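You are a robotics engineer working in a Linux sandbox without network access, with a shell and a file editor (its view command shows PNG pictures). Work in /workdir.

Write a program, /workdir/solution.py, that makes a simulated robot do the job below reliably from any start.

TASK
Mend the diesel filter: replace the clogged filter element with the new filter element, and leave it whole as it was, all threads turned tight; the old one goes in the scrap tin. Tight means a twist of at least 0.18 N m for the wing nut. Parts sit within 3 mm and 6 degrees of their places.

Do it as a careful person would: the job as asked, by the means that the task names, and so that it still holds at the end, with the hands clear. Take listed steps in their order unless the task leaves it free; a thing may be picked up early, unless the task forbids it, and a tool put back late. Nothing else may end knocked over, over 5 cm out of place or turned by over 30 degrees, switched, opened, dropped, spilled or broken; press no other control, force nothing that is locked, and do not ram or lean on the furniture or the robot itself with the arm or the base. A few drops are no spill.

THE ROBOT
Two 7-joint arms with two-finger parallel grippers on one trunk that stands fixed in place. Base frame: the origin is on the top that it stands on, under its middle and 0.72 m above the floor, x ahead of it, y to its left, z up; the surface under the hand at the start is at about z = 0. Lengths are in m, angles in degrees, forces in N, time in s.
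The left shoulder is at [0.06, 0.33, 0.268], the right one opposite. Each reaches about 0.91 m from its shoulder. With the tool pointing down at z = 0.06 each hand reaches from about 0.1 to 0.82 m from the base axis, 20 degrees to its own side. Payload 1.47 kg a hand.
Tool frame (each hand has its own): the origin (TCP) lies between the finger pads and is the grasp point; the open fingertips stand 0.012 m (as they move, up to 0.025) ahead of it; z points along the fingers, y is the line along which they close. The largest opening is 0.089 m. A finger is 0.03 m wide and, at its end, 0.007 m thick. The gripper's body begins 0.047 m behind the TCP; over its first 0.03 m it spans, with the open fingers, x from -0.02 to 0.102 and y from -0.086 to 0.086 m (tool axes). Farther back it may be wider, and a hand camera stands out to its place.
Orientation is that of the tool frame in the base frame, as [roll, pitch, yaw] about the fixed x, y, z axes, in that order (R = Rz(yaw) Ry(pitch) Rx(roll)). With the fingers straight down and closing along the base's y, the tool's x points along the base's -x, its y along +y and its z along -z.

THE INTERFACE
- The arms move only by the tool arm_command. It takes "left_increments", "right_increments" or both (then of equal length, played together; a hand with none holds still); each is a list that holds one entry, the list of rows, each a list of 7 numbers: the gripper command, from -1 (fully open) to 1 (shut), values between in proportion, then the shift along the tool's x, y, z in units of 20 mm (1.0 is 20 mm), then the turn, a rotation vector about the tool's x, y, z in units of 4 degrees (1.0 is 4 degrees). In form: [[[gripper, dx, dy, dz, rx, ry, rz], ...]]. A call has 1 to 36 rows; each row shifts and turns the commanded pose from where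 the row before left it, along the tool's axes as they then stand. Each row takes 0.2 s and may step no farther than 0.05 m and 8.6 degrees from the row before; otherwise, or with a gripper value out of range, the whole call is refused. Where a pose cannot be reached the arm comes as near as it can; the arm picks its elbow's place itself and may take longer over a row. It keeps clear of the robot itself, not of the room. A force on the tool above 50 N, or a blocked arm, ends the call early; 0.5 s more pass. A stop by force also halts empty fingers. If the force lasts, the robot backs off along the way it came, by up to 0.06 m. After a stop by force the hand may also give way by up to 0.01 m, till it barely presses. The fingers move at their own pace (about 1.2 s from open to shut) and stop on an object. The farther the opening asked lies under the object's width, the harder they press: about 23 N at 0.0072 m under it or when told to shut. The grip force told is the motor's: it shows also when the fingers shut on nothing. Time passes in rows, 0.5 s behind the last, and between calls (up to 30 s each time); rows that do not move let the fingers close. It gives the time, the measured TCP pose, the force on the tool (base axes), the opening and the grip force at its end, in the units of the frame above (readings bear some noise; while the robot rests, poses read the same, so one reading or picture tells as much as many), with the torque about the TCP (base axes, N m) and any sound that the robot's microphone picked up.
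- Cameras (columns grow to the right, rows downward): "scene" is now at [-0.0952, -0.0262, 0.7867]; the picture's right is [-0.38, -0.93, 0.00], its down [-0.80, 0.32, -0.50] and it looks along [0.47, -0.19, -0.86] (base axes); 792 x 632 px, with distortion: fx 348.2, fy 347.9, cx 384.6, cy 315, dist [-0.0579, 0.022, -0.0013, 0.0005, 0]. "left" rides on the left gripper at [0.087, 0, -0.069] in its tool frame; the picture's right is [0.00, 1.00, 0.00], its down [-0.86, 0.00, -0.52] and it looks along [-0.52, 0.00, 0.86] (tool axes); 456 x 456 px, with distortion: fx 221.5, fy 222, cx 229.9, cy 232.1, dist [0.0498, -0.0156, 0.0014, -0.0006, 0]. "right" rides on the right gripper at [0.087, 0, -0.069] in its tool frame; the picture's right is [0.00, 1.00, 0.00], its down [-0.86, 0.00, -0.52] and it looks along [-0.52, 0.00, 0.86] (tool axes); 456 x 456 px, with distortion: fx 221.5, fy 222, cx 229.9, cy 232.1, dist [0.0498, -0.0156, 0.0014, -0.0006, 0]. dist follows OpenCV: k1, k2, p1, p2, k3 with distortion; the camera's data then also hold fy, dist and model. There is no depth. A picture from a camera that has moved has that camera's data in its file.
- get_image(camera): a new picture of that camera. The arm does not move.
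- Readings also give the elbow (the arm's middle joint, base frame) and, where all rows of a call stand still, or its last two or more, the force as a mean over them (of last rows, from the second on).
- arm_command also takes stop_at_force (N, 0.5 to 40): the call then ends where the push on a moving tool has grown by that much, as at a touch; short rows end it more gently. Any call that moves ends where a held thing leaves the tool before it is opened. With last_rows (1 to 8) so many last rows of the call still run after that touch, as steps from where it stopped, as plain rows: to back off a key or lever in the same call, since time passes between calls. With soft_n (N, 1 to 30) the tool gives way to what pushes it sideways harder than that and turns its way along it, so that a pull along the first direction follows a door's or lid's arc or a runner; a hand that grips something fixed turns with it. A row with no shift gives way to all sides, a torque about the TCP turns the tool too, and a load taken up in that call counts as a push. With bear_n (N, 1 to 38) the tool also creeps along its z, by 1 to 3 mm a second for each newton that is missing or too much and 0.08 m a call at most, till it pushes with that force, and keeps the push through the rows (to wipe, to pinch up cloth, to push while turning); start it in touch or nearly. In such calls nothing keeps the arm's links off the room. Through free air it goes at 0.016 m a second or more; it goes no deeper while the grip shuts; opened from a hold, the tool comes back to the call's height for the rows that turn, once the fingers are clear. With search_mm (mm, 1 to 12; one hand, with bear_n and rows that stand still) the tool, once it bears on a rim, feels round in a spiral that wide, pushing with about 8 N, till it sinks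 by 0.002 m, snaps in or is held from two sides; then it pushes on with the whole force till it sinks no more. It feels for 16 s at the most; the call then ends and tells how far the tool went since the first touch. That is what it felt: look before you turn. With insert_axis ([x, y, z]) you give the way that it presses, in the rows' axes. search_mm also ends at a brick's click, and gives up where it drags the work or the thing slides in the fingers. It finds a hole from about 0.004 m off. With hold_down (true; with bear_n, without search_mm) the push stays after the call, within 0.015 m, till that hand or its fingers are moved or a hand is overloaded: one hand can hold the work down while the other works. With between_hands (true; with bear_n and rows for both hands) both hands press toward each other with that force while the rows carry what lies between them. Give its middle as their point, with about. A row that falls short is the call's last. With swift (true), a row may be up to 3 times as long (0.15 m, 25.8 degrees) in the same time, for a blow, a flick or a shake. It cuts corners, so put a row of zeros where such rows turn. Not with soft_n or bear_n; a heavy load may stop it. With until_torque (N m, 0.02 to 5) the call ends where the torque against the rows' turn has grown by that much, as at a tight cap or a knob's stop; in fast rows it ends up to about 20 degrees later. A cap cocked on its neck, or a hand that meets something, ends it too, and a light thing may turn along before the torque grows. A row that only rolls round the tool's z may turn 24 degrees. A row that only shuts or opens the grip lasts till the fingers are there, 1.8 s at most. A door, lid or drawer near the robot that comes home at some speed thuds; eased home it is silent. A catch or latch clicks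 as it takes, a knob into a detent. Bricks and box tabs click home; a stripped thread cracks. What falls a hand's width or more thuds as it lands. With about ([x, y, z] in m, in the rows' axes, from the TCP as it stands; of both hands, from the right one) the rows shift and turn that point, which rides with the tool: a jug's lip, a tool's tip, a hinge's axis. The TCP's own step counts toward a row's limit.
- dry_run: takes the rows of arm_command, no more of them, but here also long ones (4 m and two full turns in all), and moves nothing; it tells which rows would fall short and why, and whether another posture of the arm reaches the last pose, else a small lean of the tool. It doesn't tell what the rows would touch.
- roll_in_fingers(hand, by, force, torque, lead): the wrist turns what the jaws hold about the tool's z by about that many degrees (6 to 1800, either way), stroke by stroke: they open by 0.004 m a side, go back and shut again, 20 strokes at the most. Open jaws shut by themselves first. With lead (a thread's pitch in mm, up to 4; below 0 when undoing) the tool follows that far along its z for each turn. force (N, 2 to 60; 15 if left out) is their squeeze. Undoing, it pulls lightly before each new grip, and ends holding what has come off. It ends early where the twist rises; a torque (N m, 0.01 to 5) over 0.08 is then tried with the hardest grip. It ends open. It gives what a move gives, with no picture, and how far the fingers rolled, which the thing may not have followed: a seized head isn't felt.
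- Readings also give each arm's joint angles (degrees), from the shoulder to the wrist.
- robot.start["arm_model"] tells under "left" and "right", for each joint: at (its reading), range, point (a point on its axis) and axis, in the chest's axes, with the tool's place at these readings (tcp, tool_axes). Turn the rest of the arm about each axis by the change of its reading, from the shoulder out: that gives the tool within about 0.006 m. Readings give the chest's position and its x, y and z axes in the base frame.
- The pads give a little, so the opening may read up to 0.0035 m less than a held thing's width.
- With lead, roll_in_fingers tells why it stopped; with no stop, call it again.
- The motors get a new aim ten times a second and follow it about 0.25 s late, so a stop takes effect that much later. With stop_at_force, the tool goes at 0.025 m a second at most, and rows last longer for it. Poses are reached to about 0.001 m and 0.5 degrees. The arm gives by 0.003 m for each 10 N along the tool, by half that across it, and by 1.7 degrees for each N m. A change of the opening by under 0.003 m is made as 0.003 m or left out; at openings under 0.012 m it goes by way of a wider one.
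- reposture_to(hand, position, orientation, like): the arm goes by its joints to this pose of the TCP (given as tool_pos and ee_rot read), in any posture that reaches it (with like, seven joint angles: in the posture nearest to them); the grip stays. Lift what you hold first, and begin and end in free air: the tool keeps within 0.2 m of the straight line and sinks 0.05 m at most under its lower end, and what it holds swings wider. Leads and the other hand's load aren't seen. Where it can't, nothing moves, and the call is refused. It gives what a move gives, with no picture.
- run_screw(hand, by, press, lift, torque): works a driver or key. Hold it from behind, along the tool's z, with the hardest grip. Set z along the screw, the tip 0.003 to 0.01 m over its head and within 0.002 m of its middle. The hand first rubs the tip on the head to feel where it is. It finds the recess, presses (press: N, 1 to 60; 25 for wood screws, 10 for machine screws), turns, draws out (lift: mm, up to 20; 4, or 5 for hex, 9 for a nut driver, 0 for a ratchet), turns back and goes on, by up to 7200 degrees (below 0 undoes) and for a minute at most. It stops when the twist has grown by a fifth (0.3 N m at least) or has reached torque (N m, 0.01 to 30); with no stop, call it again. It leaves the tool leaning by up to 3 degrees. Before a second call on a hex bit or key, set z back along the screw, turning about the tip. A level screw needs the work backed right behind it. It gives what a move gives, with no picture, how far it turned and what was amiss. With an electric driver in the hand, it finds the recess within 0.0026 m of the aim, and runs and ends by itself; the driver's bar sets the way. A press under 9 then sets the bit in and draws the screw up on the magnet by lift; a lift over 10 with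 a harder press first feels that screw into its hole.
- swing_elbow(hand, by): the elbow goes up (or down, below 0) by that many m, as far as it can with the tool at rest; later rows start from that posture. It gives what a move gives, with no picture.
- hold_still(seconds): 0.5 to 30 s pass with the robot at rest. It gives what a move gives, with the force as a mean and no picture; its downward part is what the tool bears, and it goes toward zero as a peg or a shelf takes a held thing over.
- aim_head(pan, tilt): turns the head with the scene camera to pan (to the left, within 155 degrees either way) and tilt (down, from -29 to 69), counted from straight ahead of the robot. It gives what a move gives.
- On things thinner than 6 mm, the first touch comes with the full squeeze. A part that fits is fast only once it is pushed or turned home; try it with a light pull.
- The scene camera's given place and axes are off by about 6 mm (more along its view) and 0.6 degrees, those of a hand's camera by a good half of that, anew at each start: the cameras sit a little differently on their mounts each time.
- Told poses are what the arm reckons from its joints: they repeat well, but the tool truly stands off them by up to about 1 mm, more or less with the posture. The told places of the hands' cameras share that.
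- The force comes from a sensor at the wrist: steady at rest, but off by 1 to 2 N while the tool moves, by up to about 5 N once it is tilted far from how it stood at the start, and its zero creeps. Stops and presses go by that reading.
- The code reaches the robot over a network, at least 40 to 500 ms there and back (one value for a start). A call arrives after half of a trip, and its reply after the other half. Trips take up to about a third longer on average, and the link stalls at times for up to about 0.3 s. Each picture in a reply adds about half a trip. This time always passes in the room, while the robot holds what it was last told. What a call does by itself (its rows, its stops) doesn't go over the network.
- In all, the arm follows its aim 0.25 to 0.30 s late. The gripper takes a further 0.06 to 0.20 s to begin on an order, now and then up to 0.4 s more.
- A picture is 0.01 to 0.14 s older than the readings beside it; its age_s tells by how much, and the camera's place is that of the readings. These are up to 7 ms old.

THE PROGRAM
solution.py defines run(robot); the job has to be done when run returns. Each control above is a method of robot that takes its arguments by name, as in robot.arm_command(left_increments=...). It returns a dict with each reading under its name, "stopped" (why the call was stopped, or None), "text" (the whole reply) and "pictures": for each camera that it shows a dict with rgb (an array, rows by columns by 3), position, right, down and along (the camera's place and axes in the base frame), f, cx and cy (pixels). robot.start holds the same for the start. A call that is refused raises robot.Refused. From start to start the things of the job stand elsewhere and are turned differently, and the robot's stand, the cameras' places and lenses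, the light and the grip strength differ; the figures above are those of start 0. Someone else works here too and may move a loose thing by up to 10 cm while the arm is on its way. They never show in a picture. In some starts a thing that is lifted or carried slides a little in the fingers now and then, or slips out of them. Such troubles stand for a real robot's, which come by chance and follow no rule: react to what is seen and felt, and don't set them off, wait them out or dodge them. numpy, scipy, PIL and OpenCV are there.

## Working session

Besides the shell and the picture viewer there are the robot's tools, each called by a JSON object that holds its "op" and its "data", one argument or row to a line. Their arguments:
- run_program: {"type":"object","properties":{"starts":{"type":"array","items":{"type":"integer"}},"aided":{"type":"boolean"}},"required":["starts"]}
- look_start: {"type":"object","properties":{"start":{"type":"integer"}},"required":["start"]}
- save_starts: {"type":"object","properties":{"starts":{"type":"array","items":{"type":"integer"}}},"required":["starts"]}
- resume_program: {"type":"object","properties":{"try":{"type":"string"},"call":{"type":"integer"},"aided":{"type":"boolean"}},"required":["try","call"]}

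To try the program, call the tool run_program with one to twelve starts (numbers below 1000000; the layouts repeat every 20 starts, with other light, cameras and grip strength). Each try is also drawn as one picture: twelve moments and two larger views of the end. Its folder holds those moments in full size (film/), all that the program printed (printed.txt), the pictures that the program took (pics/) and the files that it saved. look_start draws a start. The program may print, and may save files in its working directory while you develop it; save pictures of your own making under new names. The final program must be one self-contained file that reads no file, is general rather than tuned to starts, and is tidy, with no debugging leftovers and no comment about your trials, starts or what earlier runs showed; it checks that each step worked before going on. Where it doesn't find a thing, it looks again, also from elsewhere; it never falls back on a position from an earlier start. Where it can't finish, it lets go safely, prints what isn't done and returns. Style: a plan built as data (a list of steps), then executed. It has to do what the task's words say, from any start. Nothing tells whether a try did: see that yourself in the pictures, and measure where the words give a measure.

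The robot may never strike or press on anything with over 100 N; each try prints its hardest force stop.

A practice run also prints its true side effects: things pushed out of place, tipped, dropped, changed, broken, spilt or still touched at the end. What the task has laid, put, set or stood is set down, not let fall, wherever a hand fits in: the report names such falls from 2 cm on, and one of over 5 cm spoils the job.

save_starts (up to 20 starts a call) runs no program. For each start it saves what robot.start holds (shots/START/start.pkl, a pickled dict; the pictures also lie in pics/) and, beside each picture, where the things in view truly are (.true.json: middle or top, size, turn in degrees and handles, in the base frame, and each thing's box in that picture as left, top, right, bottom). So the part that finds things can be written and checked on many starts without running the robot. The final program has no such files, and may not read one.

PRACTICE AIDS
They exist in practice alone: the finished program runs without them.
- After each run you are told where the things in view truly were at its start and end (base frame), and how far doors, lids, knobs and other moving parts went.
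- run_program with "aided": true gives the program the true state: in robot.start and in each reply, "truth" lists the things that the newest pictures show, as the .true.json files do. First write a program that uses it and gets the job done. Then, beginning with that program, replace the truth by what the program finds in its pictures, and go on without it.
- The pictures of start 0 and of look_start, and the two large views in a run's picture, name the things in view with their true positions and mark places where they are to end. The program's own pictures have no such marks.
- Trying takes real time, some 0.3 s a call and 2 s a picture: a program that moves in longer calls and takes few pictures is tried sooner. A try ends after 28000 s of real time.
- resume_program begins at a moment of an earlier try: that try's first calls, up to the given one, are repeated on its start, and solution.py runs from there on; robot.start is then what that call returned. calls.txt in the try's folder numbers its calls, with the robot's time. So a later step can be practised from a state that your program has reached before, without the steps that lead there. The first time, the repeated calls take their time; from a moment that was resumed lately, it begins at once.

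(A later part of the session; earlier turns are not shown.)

{"op": "run_program", "data": {
  "starts": [103,104,105,106,107,108,109,110,111,112,113,138],
  "aided": true
}}

```text
start 103: the program ran to its end; ended at 1005 s after 534 calls; force stops 0; side effects: none; picture: runs/015_start103/film.png
truly, at the start (base frame, m): new filter element middle [0.564, -0.033, 0.026], turned -104.0 degrees; filter cover middle [0.35, 0.141, 0.106], turned -90.0 degrees; copper washer middle [0.35, 0.141, 0.143], turned -90.0 degrees; wing nut middle [0.35, 0.141, 0.157], turned -90.0 degrees; scrap tin middle [0.251, -0.037, 0.033], turned 30.0 degrees; filter body middle [0.35, 0.141, 0.084], turned -90.0 degrees; rubber seal middle [0.371, -0.159, 0.033], turned -90.0 degrees; rubber seal middle [0.429, -0.159, 0.033], turned -90.0 degrees; rubber seal middle [0.313, -0.159, 0.033], turned -90.0 degrees; rubber seal middle [0.255, -0.159, 0.033], turned -90.0 degrees; dust ring middle [0.371, -0.239, 0.033], turned -90.0 degrees; thick short bolt middle [0.502, 0.369, 0.011], turned 67.0 degrees; dust ring middle [0.429, -0.239, 0.033], turned -90.0 degrees; dust ring middle [0.313, -0.239, 0.033], turned -90.0 degrees; small nut middle [0.526, 0.387, 0.007], turned -30.0 degrees; dust ring middle [0.255, -0.239, 0.033], turned -90.0 degrees
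truly, at the end (base frame, m): new filter element middle [0.347, 0.137, 0.07], turned -155.0 degrees; filter cover middle [0.348, 0.137, 0.106], turned -92.0 degrees; copper washer middle [0.347, 0.138, 0.142], turned -90.0 degrees; wing nut middle [0.348, 0.138, 0.157], turned -110.0 degrees; clogged filter element middle [0.252, -0.037, 0.054], turned -104.0 degrees; scrap tin middle [0.251, -0.037, 0.033], turned 30.0 degrees; filter body middle [0.348, 0.138, 0.084], turned -92.0 degrees; filter board middle [0.35, 0.066, 0.008], turned -90.0 degrees; rubber seal middle [0.371, -0.159, 0.033], turned -90.0 degrees; rubber seal middle [0.313, -0.159, 0.033], turned -90.0 degrees; rubber seal middle [0.429, -0.159, 0.033], turned -90.0 degrees; rubber seal middle [0.255, -0.159, 0.033], turned -90.0 degrees; dust ring middle [0.371, -0.239, 0.033], turned -90.0 degrees; dust ring middle [0.313, -0.239, 0.033], turned -90.0 degrees; dust ring middle [0.429, -0.239, 0.033], turned -90.0 degrees; dust ring middle [0.255, -0.239, 0.033], turned -90.0 degrees
truly, parts that move: ball stud turns from 0 (shut) to 22 (open) degrees: -0 at the start, -0 to -0 on the way, -0 at the end
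303:wing nut is stuck | 375:wing nut is stuck | 445:wing nut is stuck | 969:The wing nut is turned tight with 0.26 N m. | 1004:The filter is mended. t=1004

start 104: the program ran to its end; ended at 827 s after 487 calls; force stops 0; side effects: none; picture: runs/015_start104/film.png
truly, at the start (base frame, m): new filter element middle [0.558, 0.027, 0.025], turned 84.0 degrees; filter cover middle [0.35, 0.191, 0.106], turned -90.0 degrees; copper washer middle [0.35, 0.191, 0.143], turned -90.0 degrees; wing nut middle [0.35, 0.191, 0.157], turned -90.0 degrees; scrap tin middle [0.305, 0.016, 0.033], turned -107.0 degrees; filter body middle [0.35, 0.191, 0.084], turned -90.0 degrees; rubber seal middle [0.313, -0.109, 0.033], turned -90.0 degrees; rubber seal middle [0.371, -0.109, 0.033], turned -90.0 degrees; rubber seal middle [0.255, -0.109, 0.033], turned -90.0 degrees; filter board middle [0.35, 0.116, 0.008], turned -90.0 degrees; rubber seal middle [0.429, -0.109, 0.033], turned -90.0 degrees; dust ring middle [0.313, -0.189, 0.033], turned -90.0 degrees; dust ring middle [0.371, -0.189, 0.033], turned -90.0 degrees; dust ring middle [0.255, -0.189, 0.033], turned -90.0 degrees; thick short bolt middle [0.502, 0.419, 0.011], turned 67.0 degrees; dust ring middle [0.429, -0.189, 0.033], turned -90.0 degrees
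truly, at the end (base frame, m): new filter element middle [0.348, 0.188, 0.07], turned 60.0 degrees; filter cover middle [0.349, 0.188, 0.106], turned -90.0 degrees; copper washer middle [0.348, 0.188, 0.142], turned -90.0 degrees; wing nut middle [0.349, 0.188, 0.157], turned -104.0 degrees; clogged filter element middle [0.304, 0.016, 0.054], turned -107.0 degrees; scrap tin middle [0.305, 0.016, 0.033], turned -107.0 degrees; filter body middle [0.349, 0.188, 0.084], turned -90.0 degrees; filter board middle [0.35, 0.116, 0.008], turned -90.0 degrees; rubber seal middle [0.371, -0.109, 0.033], turned -90.0 degrees; rubber seal middle [0.313, -0.109, 0.033], turned -90.0 degrees; rubber seal middle [0.429, -0.109, 0.033], turned -90.0 degrees; rubber seal middle [0.255, -0.109, 0.033], turned -90.0 degrees; dust ring middle [0.371, -0.189, 0.033], turned -90.0 degrees; dust ring middle [0.313, -0.189, 0.033], turned -90.0 degrees; dust ring middle [0.429, -0.189, 0.033], turned -90.0 degrees
truly, parts that move: ball stud turns from 0 (shut) to 22 (open) degrees: -0 at the start, -0 to -0 on the way, -0 at the end
266:wing nut is stuck | 336:wing nut is stuck | 800:The wing nut is turned tight with 0.26 N m. | 826:The filter is mended. t=826

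start 105: the program ran to its end; ended at 711 s after 407 calls; force stops 0; side effects: none; picture: runs/015_start105/film.png
truly, at the start (base frame, m): new filter element middle [0.437, -0.025, 0.05], turned 175.0 degrees; filter cover middle [0.35, 0.091, 0.106], turned -90.0 degrees; copper washer middle [0.35, 0.091, 0.143], turned -90.0 degrees; wing nut middle [0.35, 0.091, 0.157], turned -90.0 degrees; scrap tin middle [0.19, -0.065, 0.028], turned 114.0 degrees; thick short bolt middle [0.502, 0.319, 0.011], turned 67.0 degrees; filter body middle [0.35, 0.091, 0.084], turned -90.0 degrees; small nut middle [0.526, 0.337, 0.007], turned -30.0 degrees; thin short bolt middle [0.528, 0.355, 0.009], turned 105.0 degrees; big nut middle [0.519, 0.371, 0.009], turned -70.0 degrees; small nut middle [0.542, 0.326, 0.007], turned -50.0 degrees; rubber seal middle [0.371, -0.209, 0.033], turned -90.0 degrees; rubber seal middle [0.429, -0.209, 0.033], turned -90.0 degrees; rubber seal middle [0.313, -0.209, 0.033], turned -90.0 degrees; flat washer middle [0.553, 0.343, 0.005], turned -90.0 degrees; big nut middle [0.545, 0.377, 0.009], turned -90.0 degrees
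truly, at the end (base frame, m): new filter element middle [0.349, 0.09, 0.07], turned 174.0 degrees; filter cover middle [0.35, 0.091, 0.106], turned -90.0 degrees; copper washer middle [0.35, 0.09, 0.142], turned -90.0 degrees; wing nut middle [0.35, 0.09, 0.157], turned -104.0 degrees; clogged filter element middle [0.159, -0.048, 0.046], turned 91.0 degrees; scrap tin middle [0.164, -0.046, 0.025], turned 91.0 degrees; filter body middle [0.35, 0.09, 0.084], turned -90.0 degrees; filter board middle [0.35, 0.016, 0.008], turned -90.0 degrees; rubber seal middle [0.371, -0.209, 0.033], turned -90.0 degrees; rubber seal middle [0.313, -0.209, 0.033], turned -90.0 degrees; rubber seal middle [0.429, -0.209, 0.033], turned -90.0 degrees; rubber seal middle [0.255, -0.209, 0.033], turned -90.0 degrees; dust ring middle [0.371, -0.289, 0.033], turned -90.0 degrees; dust ring middle [0.313, -0.289, 0.033], turned -90.0 degrees; dust ring middle [0.429, -0.289, 0.033], turned -90.0 degrees; dust ring middle [0.255, -0.289, 0.033], turned -90.0 degrees
truly, parts that move: ball stud turns from 0 (shut) to 22 (open) degrees: -0 at the start, -0 to -0 on the way, -0 at the end
683:The wing nut is turned tight with 0.25 N m. | 711:The filter is mended. t=711

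start 106: the program ran to its end; ended at 786 s after 414 calls; force stops 0; side effects: none; picture: runs/015_start106/film.png
truly, at the start (base frame, m): new filter element middle [0.561, -0.078, 0.025], turned -84.0 degrees; filter cover middle [0.35, 0.091, 0.106], turned -90.0 degrees; copper washer middle [0.35, 0.091, 0.143], turned -90.0 degrees; wing nut middle [0.35, 0.091, 0.157], turned -90.0 degrees; scrap tin middle [0.266, -0.086, 0.033], turned 28.0 degrees; filter body middle [0.35, 0.091, 0.084], turned -90.0 degrees; rubber seal middle [0.371, -0.209, 0.033], turned -90.0 degrees; rubber seal middle [0.313, -0.209, 0.033], turned -90.0 degrees; rubber seal middle [0.429, -0.209, 0.033], turned -90.0 degrees; rubber seal middle [0.255, -0.209, 0.033], turned -90.0 degrees; dust ring middle [0.371, -0.289, 0.033], turned -90.0 degrees; dust ring middle [0.313, -0.289, 0.033], turned -90.0 degrees; dust ring middle [0.429, -0.289, 0.033], turned -90.0 degrees; filter board middle [0.35, 0.016, 0.008], turned -90.0 degrees; dust ring middle [0.255, -0.289, 0.033], turned -90.0 degrees; thick short bolt middle [0.502, 0.319, 0.011], turned 67.0 degrees
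truly, at the end (base frame, m): new filter element middle [0.351, 0.091, 0.07], turned -165.0 degrees; filter cover middle [0.351, 0.092, 0.106], turned -90.0 degrees; copper washer middle [0.35, 0.092, 0.142], turned -90.0 degrees; wing nut middle [0.35, 0.092, 0.157], turned -105.0 degrees; clogged filter element middle [0.266, -0.085, 0.054], turned -107.0 degrees; scrap tin middle [0.266, -0.085, 0.033], turned 28.0 degrees; filter body middle [0.35, 0.092, 0.084], turned -90.0 degrees; filter board middle [0.35, 0.017, 0.008], turned -90.0 degrees; rubber seal middle [0.371, -0.209, 0.033], turned -90.0 degrees; rubber seal middle [0.313, -0.209, 0.033], turned -90.0 degrees; rubber seal middle [0.429, -0.209, 0.033], turned -90.0 degrees; rubber seal middle [0.255, -0.209, 0.033], turned -90.0 degrees; dust ring middle [0.371, -0.289, 0.033], turned -90.0 degrees; dust ring middle [0.313, -0.289, 0.033], turned -90.0 degrees; dust ring middle [0.429, -0.289, 0.033], turned -90.0 degrees; dust ring middle [0.255, -0.289, 0.033], turned -90.0 degrees
truly, parts that move: ball stud turns from 0 (shut) to 22 (open) degrees: -0 at the start, -0 to -0 on the way, -0 at the end
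755:The wing nut is turned tight with 0.29 N m. | 786:The filter is mended. t=786

start 107: the program ran to its end; ended at 713 s after 394 calls; force stops 0; side effects: none; picture: runs/015_start107/film.png
truly, at the start (base frame, m): new filter element middle [0.403, -0.127, 0.05], turned 161.0 degrees; filter cover middle [0.3, 0.041, 0.106], turned -90.0 degrees; copper washer middle [0.3, 0.041, 0.143], turned -90.0 degrees; wing nut middle [0.3, 0.041, 0.157], turned -90.0 degrees; scrap tin middle [0.196, -0.126, 0.033], turned 148.0 degrees; rubber seal middle [0.379, -0.259, 0.033], turned -90.0 degrees; rubber seal middle [0.321, -0.259, 0.033], turned -90.0 degrees; dust ring middle [0.379, -0.339, 0.033], turned -90.0 degrees; dust ring middle [0.321, -0.339, 0.033], turned -90.0 degrees; rubber seal middle [0.263, -0.259, 0.033], turned -90.0 degrees; dust ring middle [0.263, -0.339, 0.033], turned -90.0 degrees; rubber seal middle [0.205, -0.259, 0.033], turned -90.0 degrees; dust ring middle [0.205, -0.339, 0.033], turned -90.0 degrees; lorry joint cross middle [0.28, -0.486, 0.094], turned -90.0 degrees; pebble middle [0.604, -0.266, 0.004], turned -71.0 degrees; filter board middle [0.3, -0.034, 0.008], turned -90.0 degrees
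truly, at the end (base frame, m): new filter element middle [0.301, 0.041, 0.07], turned 162.0 degrees; filter cover middle [0.3, 0.042, 0.106], turned -89.0 degrees; copper washer middle [0.3, 0.042, 0.142], turned -83.0 degrees; wing nut middle [0.3, 0.041, 0.157], turned -106.0 degrees; clogged filter element middle [0.196, -0.125, 0.054], turned -77.0 degrees; scrap tin middle [0.196, -0.126, 0.033], turned 148.0 degrees; filter body middle [0.3, 0.041, 0.084], turned -90.0 degrees; filter board middle [0.3, -0.034, 0.008], turned -90.0 degrees; rubber seal middle [0.321, -0.259, 0.033], turned -90.0 degrees; rubber seal middle [0.263, -0.259, 0.033], turned -90.0 degrees; rubber seal middle [0.379, -0.259, 0.033], turned -90.0 degrees; rubber seal middle [0.205, -0.259, 0.033], turned -90.0 degrees; dust ring middle [0.321, -0.339, 0.033], turned -90.0 degrees; dust ring middle [0.263, -0.339, 0.033], turned -90.0 degrees; dust ring middle [0.379, -0.339, 0.033], turned -90.0 degrees
truly, parts that move: ball stud turns from 0 (shut) to 22 (open) degrees: -0 at the start, -0 to -0 on the way, -0 at the end
683:The wing nut is turned tight with 0.28 N m. | 713:The filter is mended. t=713

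start 108: the program ran to its end; ended at 772 s after 400 calls; force stops 0; side effects: none; picture: runs/015_start108/film.png
truly, at the start (base frame, m): new filter element middle [0.439, -0.023, 0.05], turned 93.0 degrees; filter cover middle [0.35, 0.091, 0.106], turned -90.0 degrees; copper washer middle [0.35, 0.091, 0.143], turned -90.0 degrees; wing nut middle [0.35, 0.091, 0.157], turned -90.0 degrees; scrap tin middle [0.29, -0.084, 0.033], turned -90.0 degrees; thick short bolt middle [0.502, 0.319, 0.011], turned 67.0 degrees; rubber seal middle [0.371, -0.209, 0.033], turned -90.0 degrees; filter body middle [0.35, 0.091, 0.084], turned -90.0 degrees; rubber seal middle [0.429, -0.209, 0.033], turned -90.0 degrees; rubber seal middle [0.313, -0.209, 0.033], turned -90.0 degrees; small nut middle [0.526, 0.337, 0.007], turned -30.0 degrees; thin short bolt middle [0.528, 0.355, 0.009], turned 105.0 degrees; rubber seal middle [0.255, -0.209, 0.033], turned -90.0 degrees; big nut middle [0.519, 0.371, 0.009], turned -70.0 degrees; small nut middle [0.542, 0.326, 0.007], turned -50.0 degrees; dust ring middle [0.371, -0.289, 0.033], turned -90.0 degrees
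truly, at the end (base frame, m): new filter element middle [0.35, 0.092, 0.07], turned 63.0 degrees; filter cover middle [0.35, 0.092, 0.106], turned -90.0 degrees; copper washer middle [0.35, 0.092, 0.142], turned -90.0 degrees; wing nut middle [0.35, 0.092, 0.157], turned -104.0 degrees; clogged filter element middle [0.29, -0.083, 0.054], turned -90.0 degrees; scrap tin middle [0.29, -0.084, 0.033], turned -90.0 degrees; filter body middle [0.35, 0.092, 0.084], turned -90.0 degrees; filter board middle [0.35, 0.016, 0.008], turned -90.0 degrees; rubber seal middle [0.371, -0.209, 0.033], turned -90.0 degrees; rubber seal middle [0.313, -0.209, 0.033], turned -90.0 degrees; rubber seal middle [0.429, -0.209, 0.033], turned -90.0 degrees; rubber seal middle [0.255, -0.209, 0.033], turned -90.0 degrees; dust ring middle [0.371, -0.289, 0.033], turned -90.0 degrees; dust ring middle [0.313, -0.289, 0.033], turned -90.0 degrees; dust ring middle [0.429, -0.289, 0.033], turned -90.0 degrees; dust ring middle [0.255, -0.289, 0.033], turned -90.0 degrees
truly, parts that move: ball stud turns from 0 (shut) to 22 (open) degrees: -0 at the start, -0 to -0 on the way, -0 at the end
740:The wing nut is turned tight with 0.25 N m. | 772:The filter is mended. t=772

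start 109: the program ran to its end; ended at 918 s after 578 calls; force stops 0; side effects: none; picture: runs/015_start109/film.png
truly, at the start (base frame, m): new filter element middle [0.429, -0.078, 0.05], turned 70.0 degrees; filter cover middle [0.35, 0.041, 0.106], turned -90.0 degrees; copper washer middle [0.35, 0.041, 0.143], turned -90.0 degrees; wing nut middle [0.35, 0.041, 0.157], turned -90.0 degrees; scrap tin middle [0.274, -0.152, 0.033], turned 96.0 degrees; rubber seal middle [0.429, -0.259, 0.033], turned -90.0 degrees; rubber seal middle [0.371, -0.259, 0.033], turned -90.0 degrees; rubber seal middle [0.313, -0.259, 0.033], turned -90.0 degrees; dust ring middle [0.429, -0.339, 0.033], turned -90.0 degrees; dust ring middle [0.371, -0.339, 0.033], turned -90.0 degrees; dust ring middle [0.313, -0.339, 0.033], turned -90.0 degrees; rubber seal middle [0.255, -0.259, 0.033], turned -90.0 degrees; dust ring middle [0.255, -0.339, 0.033], turned -90.0 degrees; filter board middle [0.35, -0.034, 0.008], turned -90.0 degrees; lorry joint cross middle [0.33, -0.486, 0.094], turned -90.0 degrees; filter body middle [0.35, 0.041, 0.084], turned -90.0 degrees
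truly, at the end (base frame, m): new filter element middle [0.348, 0.041, 0.07], turned 70.0 degrees; filter cover middle [0.348, 0.041, 0.106], turned -90.0 degrees; copper washer middle [0.348, 0.041, 0.142], turned -90.0 degrees; wing nut middle [0.348, 0.04, 0.157], turned -106.0 degrees; clogged filter element middle [0.273, -0.151, 0.054], turned -85.0 degrees; scrap tin middle [0.274, -0.151, 0.033], turned 96.0 degrees; filter body middle [0.348, 0.04, 0.084], turned -90.0 degrees; filter board middle [0.35, -0.034, 0.008], turned -90.0 degrees; rubber seal middle [0.371, -0.259, 0.033], turned -90.0 degrees; rubber seal middle [0.313, -0.259, 0.033], turned -90.0 degrees; rubber seal middle [0.429, -0.259, 0.033], turned -90.0 degrees; rubber seal middle [0.255, -0.259, 0.033], turned -90.0 degrees; dust ring middle [0.371, -0.339, 0.033], turned -90.0 degrees; dust ring middle [0.313, -0.339, 0.033], turned -90.0 degrees; dust ring middle [0.429, -0.339, 0.033], turned -90.0 degrees
truly, parts that move: ball stud turns from 0 (shut) to 22 (open) degrees: -0 at the start, -0 to -0 on the way, -0 at the end
234:wing nut is stuck | 310:wing nut is stuck | 381:wing nut is not to be found | 637:pressure plate is not where it was | 887:The wing nut is turned tight with 0.30 N m. | 918:The filter is mended. t=918

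start 110: the program ran to its end; ended at 731 s after 412 calls; force stops 0; side effects: none; picture: runs/015_start110/film.png
truly, at the start (base frame, m): new filter element middle [0.519, -0.09, 0.035], turned -49.0 degrees; filter cover middle [0.35, 0.091, 0.106], turned -90.0 degrees; copper washer middle [0.35, 0.091, 0.143], turned -90.0 degrees; wing nut middle [0.35, 0.091, 0.157], turned -90.0 degrees; scrap tin middle [0.393, -0.088, 0.033], turned 22.0 degrees; filter body middle [0.35, 0.091, 0.084], turned -90.0 degrees; rubber seal middle [0.371, -0.209, 0.033], turned -90.0 degrees; rubber seal middle [0.429, -0.209, 0.033], turned -90.0 degrees; rubber seal middle [0.313, -0.209, 0.033], turned -90.0 degrees; filter board middle [0.35, 0.016, 0.008], turned -90.0 degrees; rubber seal middle [0.255, -0.209, 0.033], turned -90.0 degrees; dust ring middle [0.371, -0.289, 0.033], turned -90.0 degrees; dust ring middle [0.429, -0.289, 0.033], turned -90.0 degrees; dust ring middle [0.313, -0.289, 0.033], turned -90.0 degrees; thick short bolt middle [0.502, 0.319, 0.011], turned 67.0 degrees; dust ring middle [0.255, -0.289, 0.033], turned -90.0 degrees
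truly, at the end (base frame, m): new filter element middle [0.349, 0.09, 0.07], turned -49.0 degrees; filter cover middle [0.35, 0.09, 0.106], turned -90.0 degrees; copper washer middle [0.35, 0.09, 0.142], turned -90.0 degrees; wing nut middle [0.35, 0.09, 0.157], turned -105.0 degrees; clogged filter element middle [0.393, -0.088, 0.054], turned -69.0 degrees; scrap tin middle [0.393, -0.088, 0.033], turned 22.0 degrees; filter body middle [0.35, 0.09, 0.084], turned -90.0 degrees; filter board middle [0.35, 0.016, 0.008], turned -90.0 degrees; rubber seal middle [0.371, -0.209, 0.033], turned -90.0 degrees; rubber seal middle [0.313, -0.209, 0.033], turned -90.0 degrees; rubber seal middle [0.429, -0.209, 0.033], turned -90.0 degrees; rubber seal middle [0.255, -0.209, 0.033], turned -90.0 degrees; dust ring middle [0.371, -0.289, 0.033], turned -90.0 degrees; dust ring middle [0.313, -0.289, 0.033], turned -90.0 degrees; dust ring middle [0.429, -0.289, 0.033], turned -90.0 degrees
truly, parts that move: ball stud turns from 0 (shut) to 22 (open) degrees: -0 at the start, -0 to -0 on the way, -0 at the end
459:pressure plate does not sit right | 698:The wing nut is turned tight with 0.26 N m. | 731:The filter is mended. t=731

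start 111: the program ran to its end; ended at 628 s after 334 calls; force stops 0; side effects: none; picture: runs/015_start111/film.png
truly, at the start (base frame, m): new filter element middle [0.392, -0.115, 0.05], turned -61.0 degrees; filter cover middle [0.3, 0.041, 0.106], turned -90.0 degrees; copper washer middle [0.3, 0.041, 0.143], turned -90.0 degrees; wing nut middle [0.3, 0.041, 0.157], turned -90.0 degrees; scrap tin middle [0.24, -0.134, 0.033], turned -90.0 degrees; filter body middle [0.3, 0.041, 0.084], turned -90.0 degrees; thick short bolt middle [0.452, 0.269, 0.011], turned 67.0 degrees; filter board middle [0.3, -0.034, 0.008], turned -90.0 degrees; small nut middle [0.476, 0.287, 0.007], turned -30.0 degrees; small nut middle [0.492, 0.276, 0.007], turned -50.0 degrees; thin short bolt middle [0.478, 0.305, 0.009], turned 105.0 degrees; big nut middle [0.469, 0.321, 0.009], turned -70.0 degrees; flat washer middle [0.503, 0.293, 0.005], turned -90.0 degrees; rubber seal middle [0.379, -0.259, 0.033], turned -90.0 degrees; rubber seal middle [0.321, -0.259, 0.033], turned -90.0 degrees; big nut middle [0.495, 0.327, 0.009], turned -90.0 degrees
truly, at the end (base frame, m): new filter element middle [0.392, -0.115, 0.05], turned -61.0 degrees; filter cover middle [0.3, 0.04, 0.106], turned -90.0 degrees; copper washer middle [0.396, 0.063, 0.018], turned 136.0 degrees; wing nut middle [0.2, 0.038, 0.027], turned 180.0 degrees; scrap tin middle [0.24, -0.134, 0.033], turned -90.0 degrees; filter body middle [0.3, 0.04, 0.084], turned -90.0 degrees; filter board middle [0.3, -0.034, 0.008], turned -90.0 degrees; rubber seal middle [0.321, -0.259, 0.033], turned -90.0 degrees; rubber seal middle [0.263, -0.259, 0.033], turned -90.0 degrees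; rubber seal middle [0.379, -0.259, 0.033], turned -90.0 degrees; rubber seal middle [0.205, -0.259, 0.033], turned -90.0 degrees; dust ring middle [0.321, -0.339, 0.033], turned -90.0 degrees; dust ring middle [0.263, -0.339, 0.033], turned -90.0 degrees; dust ring middle [0.379, -0.339, 0.033], turned -90.0 degrees
truly, parts that move: ball stud turns from 0 (shut) to 22 (open) degrees: -0 at the start, -0 to -0 on the way, -0 at the end
224:wing nut is stuck | 334:there is no way to get at filter cover | 371:there is no way to get at filter cover | 426:there is no way to get at filter cover | 474:there is no way to get at filter cover | 520:there is no way to get at filter cover | 564:there is no way to get at filter cover | 610:there is no way to get at filter cover | 628:Not done: set cover aside; set pressure plate aside; put clogged eleme t=628

start 112: the program ran to its end; ended at 799 s after 440 calls; force stops 0; side effects: none; picture: runs/015_start112/film.png
truly, at the start (base frame, m): new filter element middle [0.392, -0.116, 0.05], turned 139.0 degrees; filter cover middle [0.3, 0.091, 0.106], turned -90.0 degrees; copper washer middle [0.3, 0.091, 0.143], turned -90.0 degrees; wing nut middle [0.3, 0.091, 0.157], turned -90.0 degrees; scrap tin middle [0.24, -0.084, 0.033], turned -90.0 degrees; thick short bolt middle [0.452, 0.319, 0.011], turned 67.0 degrees; small nut middle [0.476, 0.337, 0.007], turned -30.0 degrees; small nut middle [0.492, 0.326, 0.007], turned -50.0 degrees; filter body middle [0.3, 0.091, 0.084], turned -90.0 degrees; thin short bolt middle [0.478, 0.355, 0.009], turned 105.0 degrees; big nut middle [0.469, 0.371, 0.009], turned -70.0 degrees; flat washer middle [0.503, 0.343, 0.005], turned -90.0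 degrees; big nut middle [0.495, 0.377, 0.009], turned -90.0 degrees; ball stud middle [0.544, 0.362, 0.016], turned to -0.0 degrees (shut 0.0, open 22.0); ball joint middle [0.58, 0.347, 0.014], turned 122.0 degrees; long bright bolt middle [0.588, 0.394, 0.013], turned 86.0 degrees
truly, at the end (base frame, m): new filter element middle [0.298, 0.091, 0.07], turned 139.0 degrees; filter cover middle [0.299, 0.091, 0.106], turned -90.0 degrees; copper washer middle [0.298, 0.091, 0.142], turned -90.0 degrees; wing nut middle [0.299, 0.091, 0.157], turned -105.0 degrees; clogged filter element middle [0.239, -0.083, 0.054], turned -90.0 degrees; scrap tin middle [0.24, -0.084, 0.033], turned -90.0 degrees; filter body middle [0.299, 0.091, 0.084], turned -90.0 degrees; filter board middle [0.3, 0.016, 0.008], turned -90.0 degrees; rubber seal middle [0.321, -0.209, 0.033], turned -90.0 degrees; rubber seal middle [0.263, -0.209, 0.033], turned -90.0 degrees; rubber seal middle [0.379, -0.209, 0.033], turned -90.0 degrees; rubber seal middle [0.205, -0.209, 0.033], turned -90.0 degrees; dust ring middle [0.321, -0.289, 0.033], turned -90.0 degrees; dust ring middle [0.263, -0.289, 0.033], turned -90.0 degrees; dust ring middle [0.379, -0.289, 0.033], turned -90.0 degrees
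truly, parts that move: ball stud turns from 0 (shut) to 22 (open) degrees: -0 at the start, -0 to -0 on the way, -0 at the end
404:new filter element is not where it was | 770:The wing nut is turned tight with 0.26 N m. | 799:The filter is mended. t=799

start 113: the program ran to its end; ended at 740 s after 432 calls; force stops 0; side effects: none; picture: runs/015_start113/film.png
truly, at the start (base frame, m): new filter element middle [0.453, -0.019, 0.05], turned 167.0 degrees; filter cover middle [0.35, 0.091, 0.106], turned -90.0 degrees; copper washer middle [0.35, 0.091, 0.143], turned -90.0 degrees; wing nut middle [0.35, 0.091, 0.157], turned -90.0 degrees; scrap tin middle [0.255, -0.085, 0.033], turned 160.0 degrees; rubber seal middle [0.371, -0.209, 0.033], turned -90.0 degrees; rubber seal middle [0.313, -0.209, 0.033], turned -90.0 degrees; rubber seal middle [0.429, -0.209, 0.033], turned -90.0 degrees; rubber seal middle [0.255, -0.209, 0.033], turned -90.0 degrees; dust ring middle [0.371, -0.289, 0.033], turned -90.0 degrees; dust ring middle [0.313, -0.289, 0.033], turned -90.0 degrees; dust ring middle [0.429, -0.289, 0.033], turned -90.0 degrees; dust ring middle [0.255, -0.289, 0.033], turned -90.0 degrees; filter board middle [0.35, 0.016, 0.008], turned -90.0 degrees; filter body middle [0.35, 0.091, 0.084], turned -90.0 degrees; lorry joint cross middle [0.33, -0.436, 0.094], turned -90.0 degrees
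truly, at the end (base frame, m): new filter element middle [0.349, 0.091, 0.07], turned 166.0 degrees; filter cover middle [0.35, 0.091, 0.106], turned -90.0 degrees; copper washer middle [0.35, 0.091, 0.142], turned -90.0 degrees; wing nut middle [0.35, 0.091, 0.157], turned -105.0 degrees; clogged filter element middle [0.255, -0.085, 0.054], turned -110.0 degrees; scrap tin middle [0.255, -0.085, 0.033], turned 160.0 degrees; filter body middle [0.35, 0.091, 0.084], turned -90.0 degrees; filter board middle [0.35, 0.016, 0.008], turned -90.0 degrees; rubber seal middle [0.371, -0.209, 0.033], turned -90.0 degrees; rubber seal middle [0.313, -0.209, 0.033], turned -90.0 degrees; rubber seal middle [0.429, -0.209, 0.033], turned -90.0 degrees; rubber seal middle [0.255, -0.209, 0.033], turned -90.0 degrees; dust ring middle [0.371, -0.289, 0.033], turned -90.0 degrees; dust ring middle [0.313, -0.289, 0.033], turned -90.0 degrees; dust ring middle [0.429, -0.289, 0.033], turned -90.0 degrees
truly, parts that move: ball stud turns from 0 (shut) to 22 (open) degrees: -0 at the start, -0 to -0 on the way, -0 at the end
262:right arm did not get there: stopped in row 6 (right hand): held thing | 711:The wing nut is turned tight with 0.27 N m. | 740:The filter is mended. t=740

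start 138: the program ran to its end; ended at 733 s after 379 calls; force stops 0; side effects: none; picture: runs/015_start138/film.png
truly, at the start (base frame, m): new filter element middle [0.452, 0.013, 0.05], turned -66.0 degrees; filter cover middle [0.35, 0.191, 0.106], turned -90.0 degrees; copper washer middle [0.35, 0.191, 0.143], turned -90.0 degrees; wing nut middle [0.35, 0.191, 0.157], turned -90.0 degrees; scrap tin middle [0.235, 0.022, 0.033], turned 98.0 degrees; filter body middle [0.35, 0.191, 0.084], turned -90.0 degrees; thick short bolt middle [0.502, 0.419, 0.011], turned 67.0 degrees; filter board middle [0.35, 0.116, 0.008], turned -90.0 degrees; rubber seal middle [0.371, -0.109, 0.033], turned -90.0 degrees; rubber seal middle [0.429, -0.109, 0.033], turned -90.0 degrees; small nut middle [0.526, 0.437, 0.007], turned -30.0 degrees; thin short bolt middle [0.528, 0.455, 0.009], turned 105.0 degrees; small nut middle [0.542, 0.426, 0.007], turned -50.0 degrees; rubber seal middle [0.313, -0.109, 0.033], turned -90.0 degrees; big nut middle [0.519, 0.471, 0.009], turned -70.0 degrees; flat washer middle [0.553, 0.443, 0.005], turned -90.0 degrees
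truly, at the end (base frame, m): new filter element middle [0.35, 0.189, 0.07], turned -66.0 degrees; filter cover middle [0.35, 0.19, 0.106], turned -90.0 degrees; copper washer middle [0.35, 0.19, 0.142], turned -91.0 degrees; wing nut middle [0.35, 0.19, 0.157], turned -107.0 degrees; clogged filter element middle [0.235, 0.022, 0.054], turned -82.0 degrees; scrap tin middle [0.235, 0.022, 0.033], turned 98.0 degrees; filter body middle [0.35, 0.19, 0.084], turned -91.0 degrees; filter board middle [0.35, 0.116, 0.008], turned -90.0 degrees; rubber seal middle [0.371, -0.109, 0.033], turned -90.0 degrees; rubber seal middle [0.313, -0.109, 0.033], turned -90.0 degrees; rubber seal middle [0.429, -0.109, 0.033], turned -90.0 degrees; rubber seal middle [0.255, -0.109, 0.033], turned -90.0 degrees; dust ring middle [0.371, -0.189, 0.033], turned -90.0 degrees; dust ring middle [0.313, -0.189, 0.033], turned -90.0 degrees; dust ring middle [0.429, -0.189, 0.033], turned -90.0 degrees; dust ring middle [0.255, -0.189, 0.033], turned -90.0 degrees
truly, parts that move: ball stud turns from 0 (shut) to 22 (open) degrees: -0 at the start, -0 to -0 on the way, -0 at the end
700:The wing nut is turned tight with 0.26 N m. | 733:The filter is mended. t=733
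```

```bash
cd /workdir; grep -v "reckon\|dry " runs/015_start103/log.txt | sed -n '/STEP clear_nut/,/STEP clear_washer/p' | cut -c1-210 | head -60
```

```text
[163] STEP clear_nut call 93 cpu 42
[163]  grasp nut (350.1 140.7 183.0) y-90 l0 w20
[181]   sighted p21 True body e=0.69 c=-0.15 x=623 at (349.8 141.1 84.0) tilt 0 | true d=(-0.2 0.1 0.0) tilt 0
[181]   sighted p21 True nut e=0.71 c=0.09 x=404 at (350.5 140.8 156.8) tilt 0 | true d=(0.5 -0.2 -0.2) tilt 0
[187]     felt -0.0 (-0.3 -0.1 0.1) [-0.2  -0.1  -0.02] [ 0.3  0.3 -0.3]
[188]   grasped nut (349.8 141.1 183.0) y-90 l0 w0 w 0.004
[191]     twist 0 True (0.0 -0.2 0.0) [ 0.  -0.1  0.1] [ 0.5 -0.3  0. ] -0.01 body [0.35, 0.141, 0.084]
[194]   thread True (349.8 141.1 183.4) tare -0.3 pulls [-0.2, 0.0, -5.7, -0.5]
[202]     twist 0 True (0.5 -0.2 -0.3) [ 0.2 -0.1  0.4] [ 2.8  0.6 -0.7] -0.03 body [0.35, 0.141, 0.084]
[205]   thread True (349.8 141.1 184.2) tare -0.3 pulls [-0.4, -0.7, -4.3, -0.6]
[213]     twist 0 True (0.5 -0.3 -0.4) [0.2 0.  0.3] [ 2.9  0.9 -0.2] -0.04 body [0.35, 0.141, 0.084]
[216]   thread True (349.8 141.1 185.0) tare -0.3 pulls [0.1, -0.2, -4.0, -0.3]
[225]     twist 0 True (0.4 -0.3 0.1) [0.2 0.  0.2] [ 3.2  0.5 -0.3] -0.03 body [0.35, 0.141, 0.084]
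[228]   thread True (349.8 141.1 185.8) tare -0.3 pulls [-0.1, -0.3, -3.9, -0.4]
[236]     twist 0 True (0.1 -0.3 -0.8) [ 0.  -0.1  0.1] [ 0.6  0.2 -0.7] -0.02 body [0.35, 0.141, 0.084]
[239]   thread True (349.8 141.1 186.6) tare -0.3 pulls [-0.3, -0.7, -6.2, -0.8]
[248]     twist 0 True (-0.1 0.0 -0.2) [0.1 0.  0.4] [ 0.1  0.2 -0.3] -0.03 body [0.35, 0.141, 0.084]
[251]   thread True (349.8 141.1 187.4) tare -0.3 pulls [-0.7, -0.3, -5.9, -0.3]
[259]     twist 0 True (0.1 -0.1 -0.3) [ 0.1 -0.1  0.2] [ 1.   0.5 -0.5] -0.01 body [0.35, 0.141, 0.084]
[262]   thread True (349.8 141.1 188.2) tare -0.3 pulls [-0.4, -0.5, -6.2, -0.7]
[270]     twist 0 True (0.3 -0.2 -0.2) [ 0.2 -0.2  0.2] [ 2.9  1.  -0.8] -0.04 body [0.35, 0.141, 0.084]
[273]   thread True (349.8 141.1 189.0) tare -0.3 pulls [-0.1, -0.8, -4.3, -0.8]
[282]     twist 0 True (-0.3 -0.1 -0.2) [ 0.2 -0.1  0. ] [ 0.5  0.4 -0.6] -0.02 body [0.35, 0.141, 0.084]
[285]   thread True (349.8 141.1 189.8) tare -0.3 pulls [-1.0, -0.6, -6.2, -0.7]
[293]     twist 0 True (-0.2 0.0 -0.6) [ 0.2 -0.1  0.4] [ 0.6  0.3 -0.6] -0.01 body [0.35, 0.141, 0.084]
[301]   thread False (349.8 141.1 190.6) tare -0.3 pulls [-1.1, -0.9, -1.3, -2.3]
[302]   #144 stopped in row 3 (right hand): TOUCH [0.3496, 0.1398, 0.1896] [1.0, -2.2, -1.2] w 0.004
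[303]     felt 0.0 (-0.2 -1.2 -1.0) [-0.4 -0.4  0.1] [ 0.1 -4.9 -1.3]
[303] Trouble: the wing nut is stuck
[313]   REPOSTURE [ 21.1   3.4  33.7  93.6  -1.8  83.7 -34.9]
[328]   places nut ['(349.8 141.1)', '(594.0 -34.0)', '(36.0 12.0)', '(664.0 54.0)', '(826.0 -494.0)'] [0.349, 0.14, 0.164]
[340]   inspect p27 True (349.8 141.1 153.0) nut e=0.71 c=-0.31 x=1074 at (348.8 139.7 164.5) tilt 1 | true d=(-0.2 -0.3 0.5) tilt 0
[340]  grasp nut (348.7 139.8 190.8) y0 l0 w20
[358]   sighted p28 True body e=0.74 c=-0.20 x=741 at (349.1 139.6 84.0) tilt 0 | true d=(0.1 -0.4 0.0) tilt 0
[358]   sighted p28 True nut e=0.71 c=-0.36 x=421 at (348.8 139.8 164.5) tilt 0 | true d=(-0.2 -0.2 0.5) tilt 0
[363]     felt 0.0 (-0.6 0.0 -0.1) [-0.3   0.2   0.09] [ 0.5  0.2 -0.5]
[365]   grasped nut (349.1 139.6 190.8) y-0 l0 w0 w 0.004
[366]     twist 0 True (-0.5 0.1 0.2) [-0.2  0.2 -0.1] [ 0.5  0.7 -0.5] 0.02 body [0.349, 0.14, 0.084]
[373]   thread False (349.1 139.6 190.8) tare -0.5 pulls [-0.7, -0.7, -0.8, 0.1]
[374]   #183 stopped in row 3 (right hand): TOUCH [0.3476, 0.1385, 0.1909] [-2.2, -3.7, -0.1] w 0.004
[375]     felt 0.0 (-1.5 -1.1 0.1) [-0.4  0.2 -0.1] [-2.5 -3.9  0. ]
[375] Trouble: the wing nut is stuck
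[385]   REPOSTURE [ 14.    3.4  41.1  93.9  -2.2  83.5 -34.5]
[400]   places nut ['(349.1 139.6)', '(596.0 -40.0)', '(38.0 8.0)', '(664.0 56.0)', '(826.0 -494.0)'] [0.348, 0.138, 0.164]
[414]   inspect p34 True (349.1 139.6 153.0) nut e=0.70 c=-0.28 x=1066 at (348.1 138.4 164.6) tilt 1 | true d=(0.1 0.4 0.6) tilt 0
[414]  grasp nut (348.1 138.4 190.9) y0 l0 w20
[428]   sighted p35 True body e=0.73 c=-0.22 x=751 at (348.5 138.4 84.0) tilt 0 | true d=(0.5 0.4 0.0) tilt 0
[428]   sighted p35 True nut e=0.71 c=-0.33 x=424 at (348.1 138.5 164.6) tilt 0 | true d=(0.1 0.5 0.6) tilt 0
[433]     felt 0.0 (-0.3 -0.1 0.0) [-0.    0.1   0.36] [ 0.4  0.3 -0.9]
[434]   grasped nut (348.5 138.4 190.9) y-0 l0 w0 w 0.004
[435]     twist 0 True (-0.4 0.0 0.2) [ 0.1 -0.  -0.2] [ 0.2  1.1 -0.3] -0.02 body [0.348, 0.138, 0.084]
[442]   thread False (348.5 138.4 190.9) tare -0.9 pulls [-1.1, -0.7, -1.5, 0.1]
[444]   #222 stopped in row 3 (right hand): TOUCH [0.3479, 0.1381, 0.1911] [0.0, -0.1, -0.6] w 0.004
[445]     felt 0.0 (-0.6 -0.3 0.2) [ 0.   0.  -0.1] [ 0.1  0.  -0.4]
[445] Trouble: the wing nut is stuck
[454]   REPOSTURE [ 22.7   3.1  32.   93.8  -1.5  83.6 -35.2]
[468]   places nut ['(348.5 138.4)', '(594.0 -34.0)', '(318.0 72.0)', '(36.0 14.0)', '(664.0 54.0)', '(848.0 -496.0)'] [0.348, 0.138, 0.164]
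[481]   inspect p41 True (348.5 138.4 153.0) nut e=0.69 c=-0.32 x=1074 at (348.0 137.9 164.6) tilt 1 | true d=(0.0 -0.1 0.6) tilt 0
[481]  grasp nut (348.0 137.9 190.9) y0 l0 w20
[498]   sighted p42 True body e=0.73 c=-0.20 x=740 at (348.2 137.7 84.0) tilt 0 | true d=(0.2 -0.3 0.0) tilt 0
```

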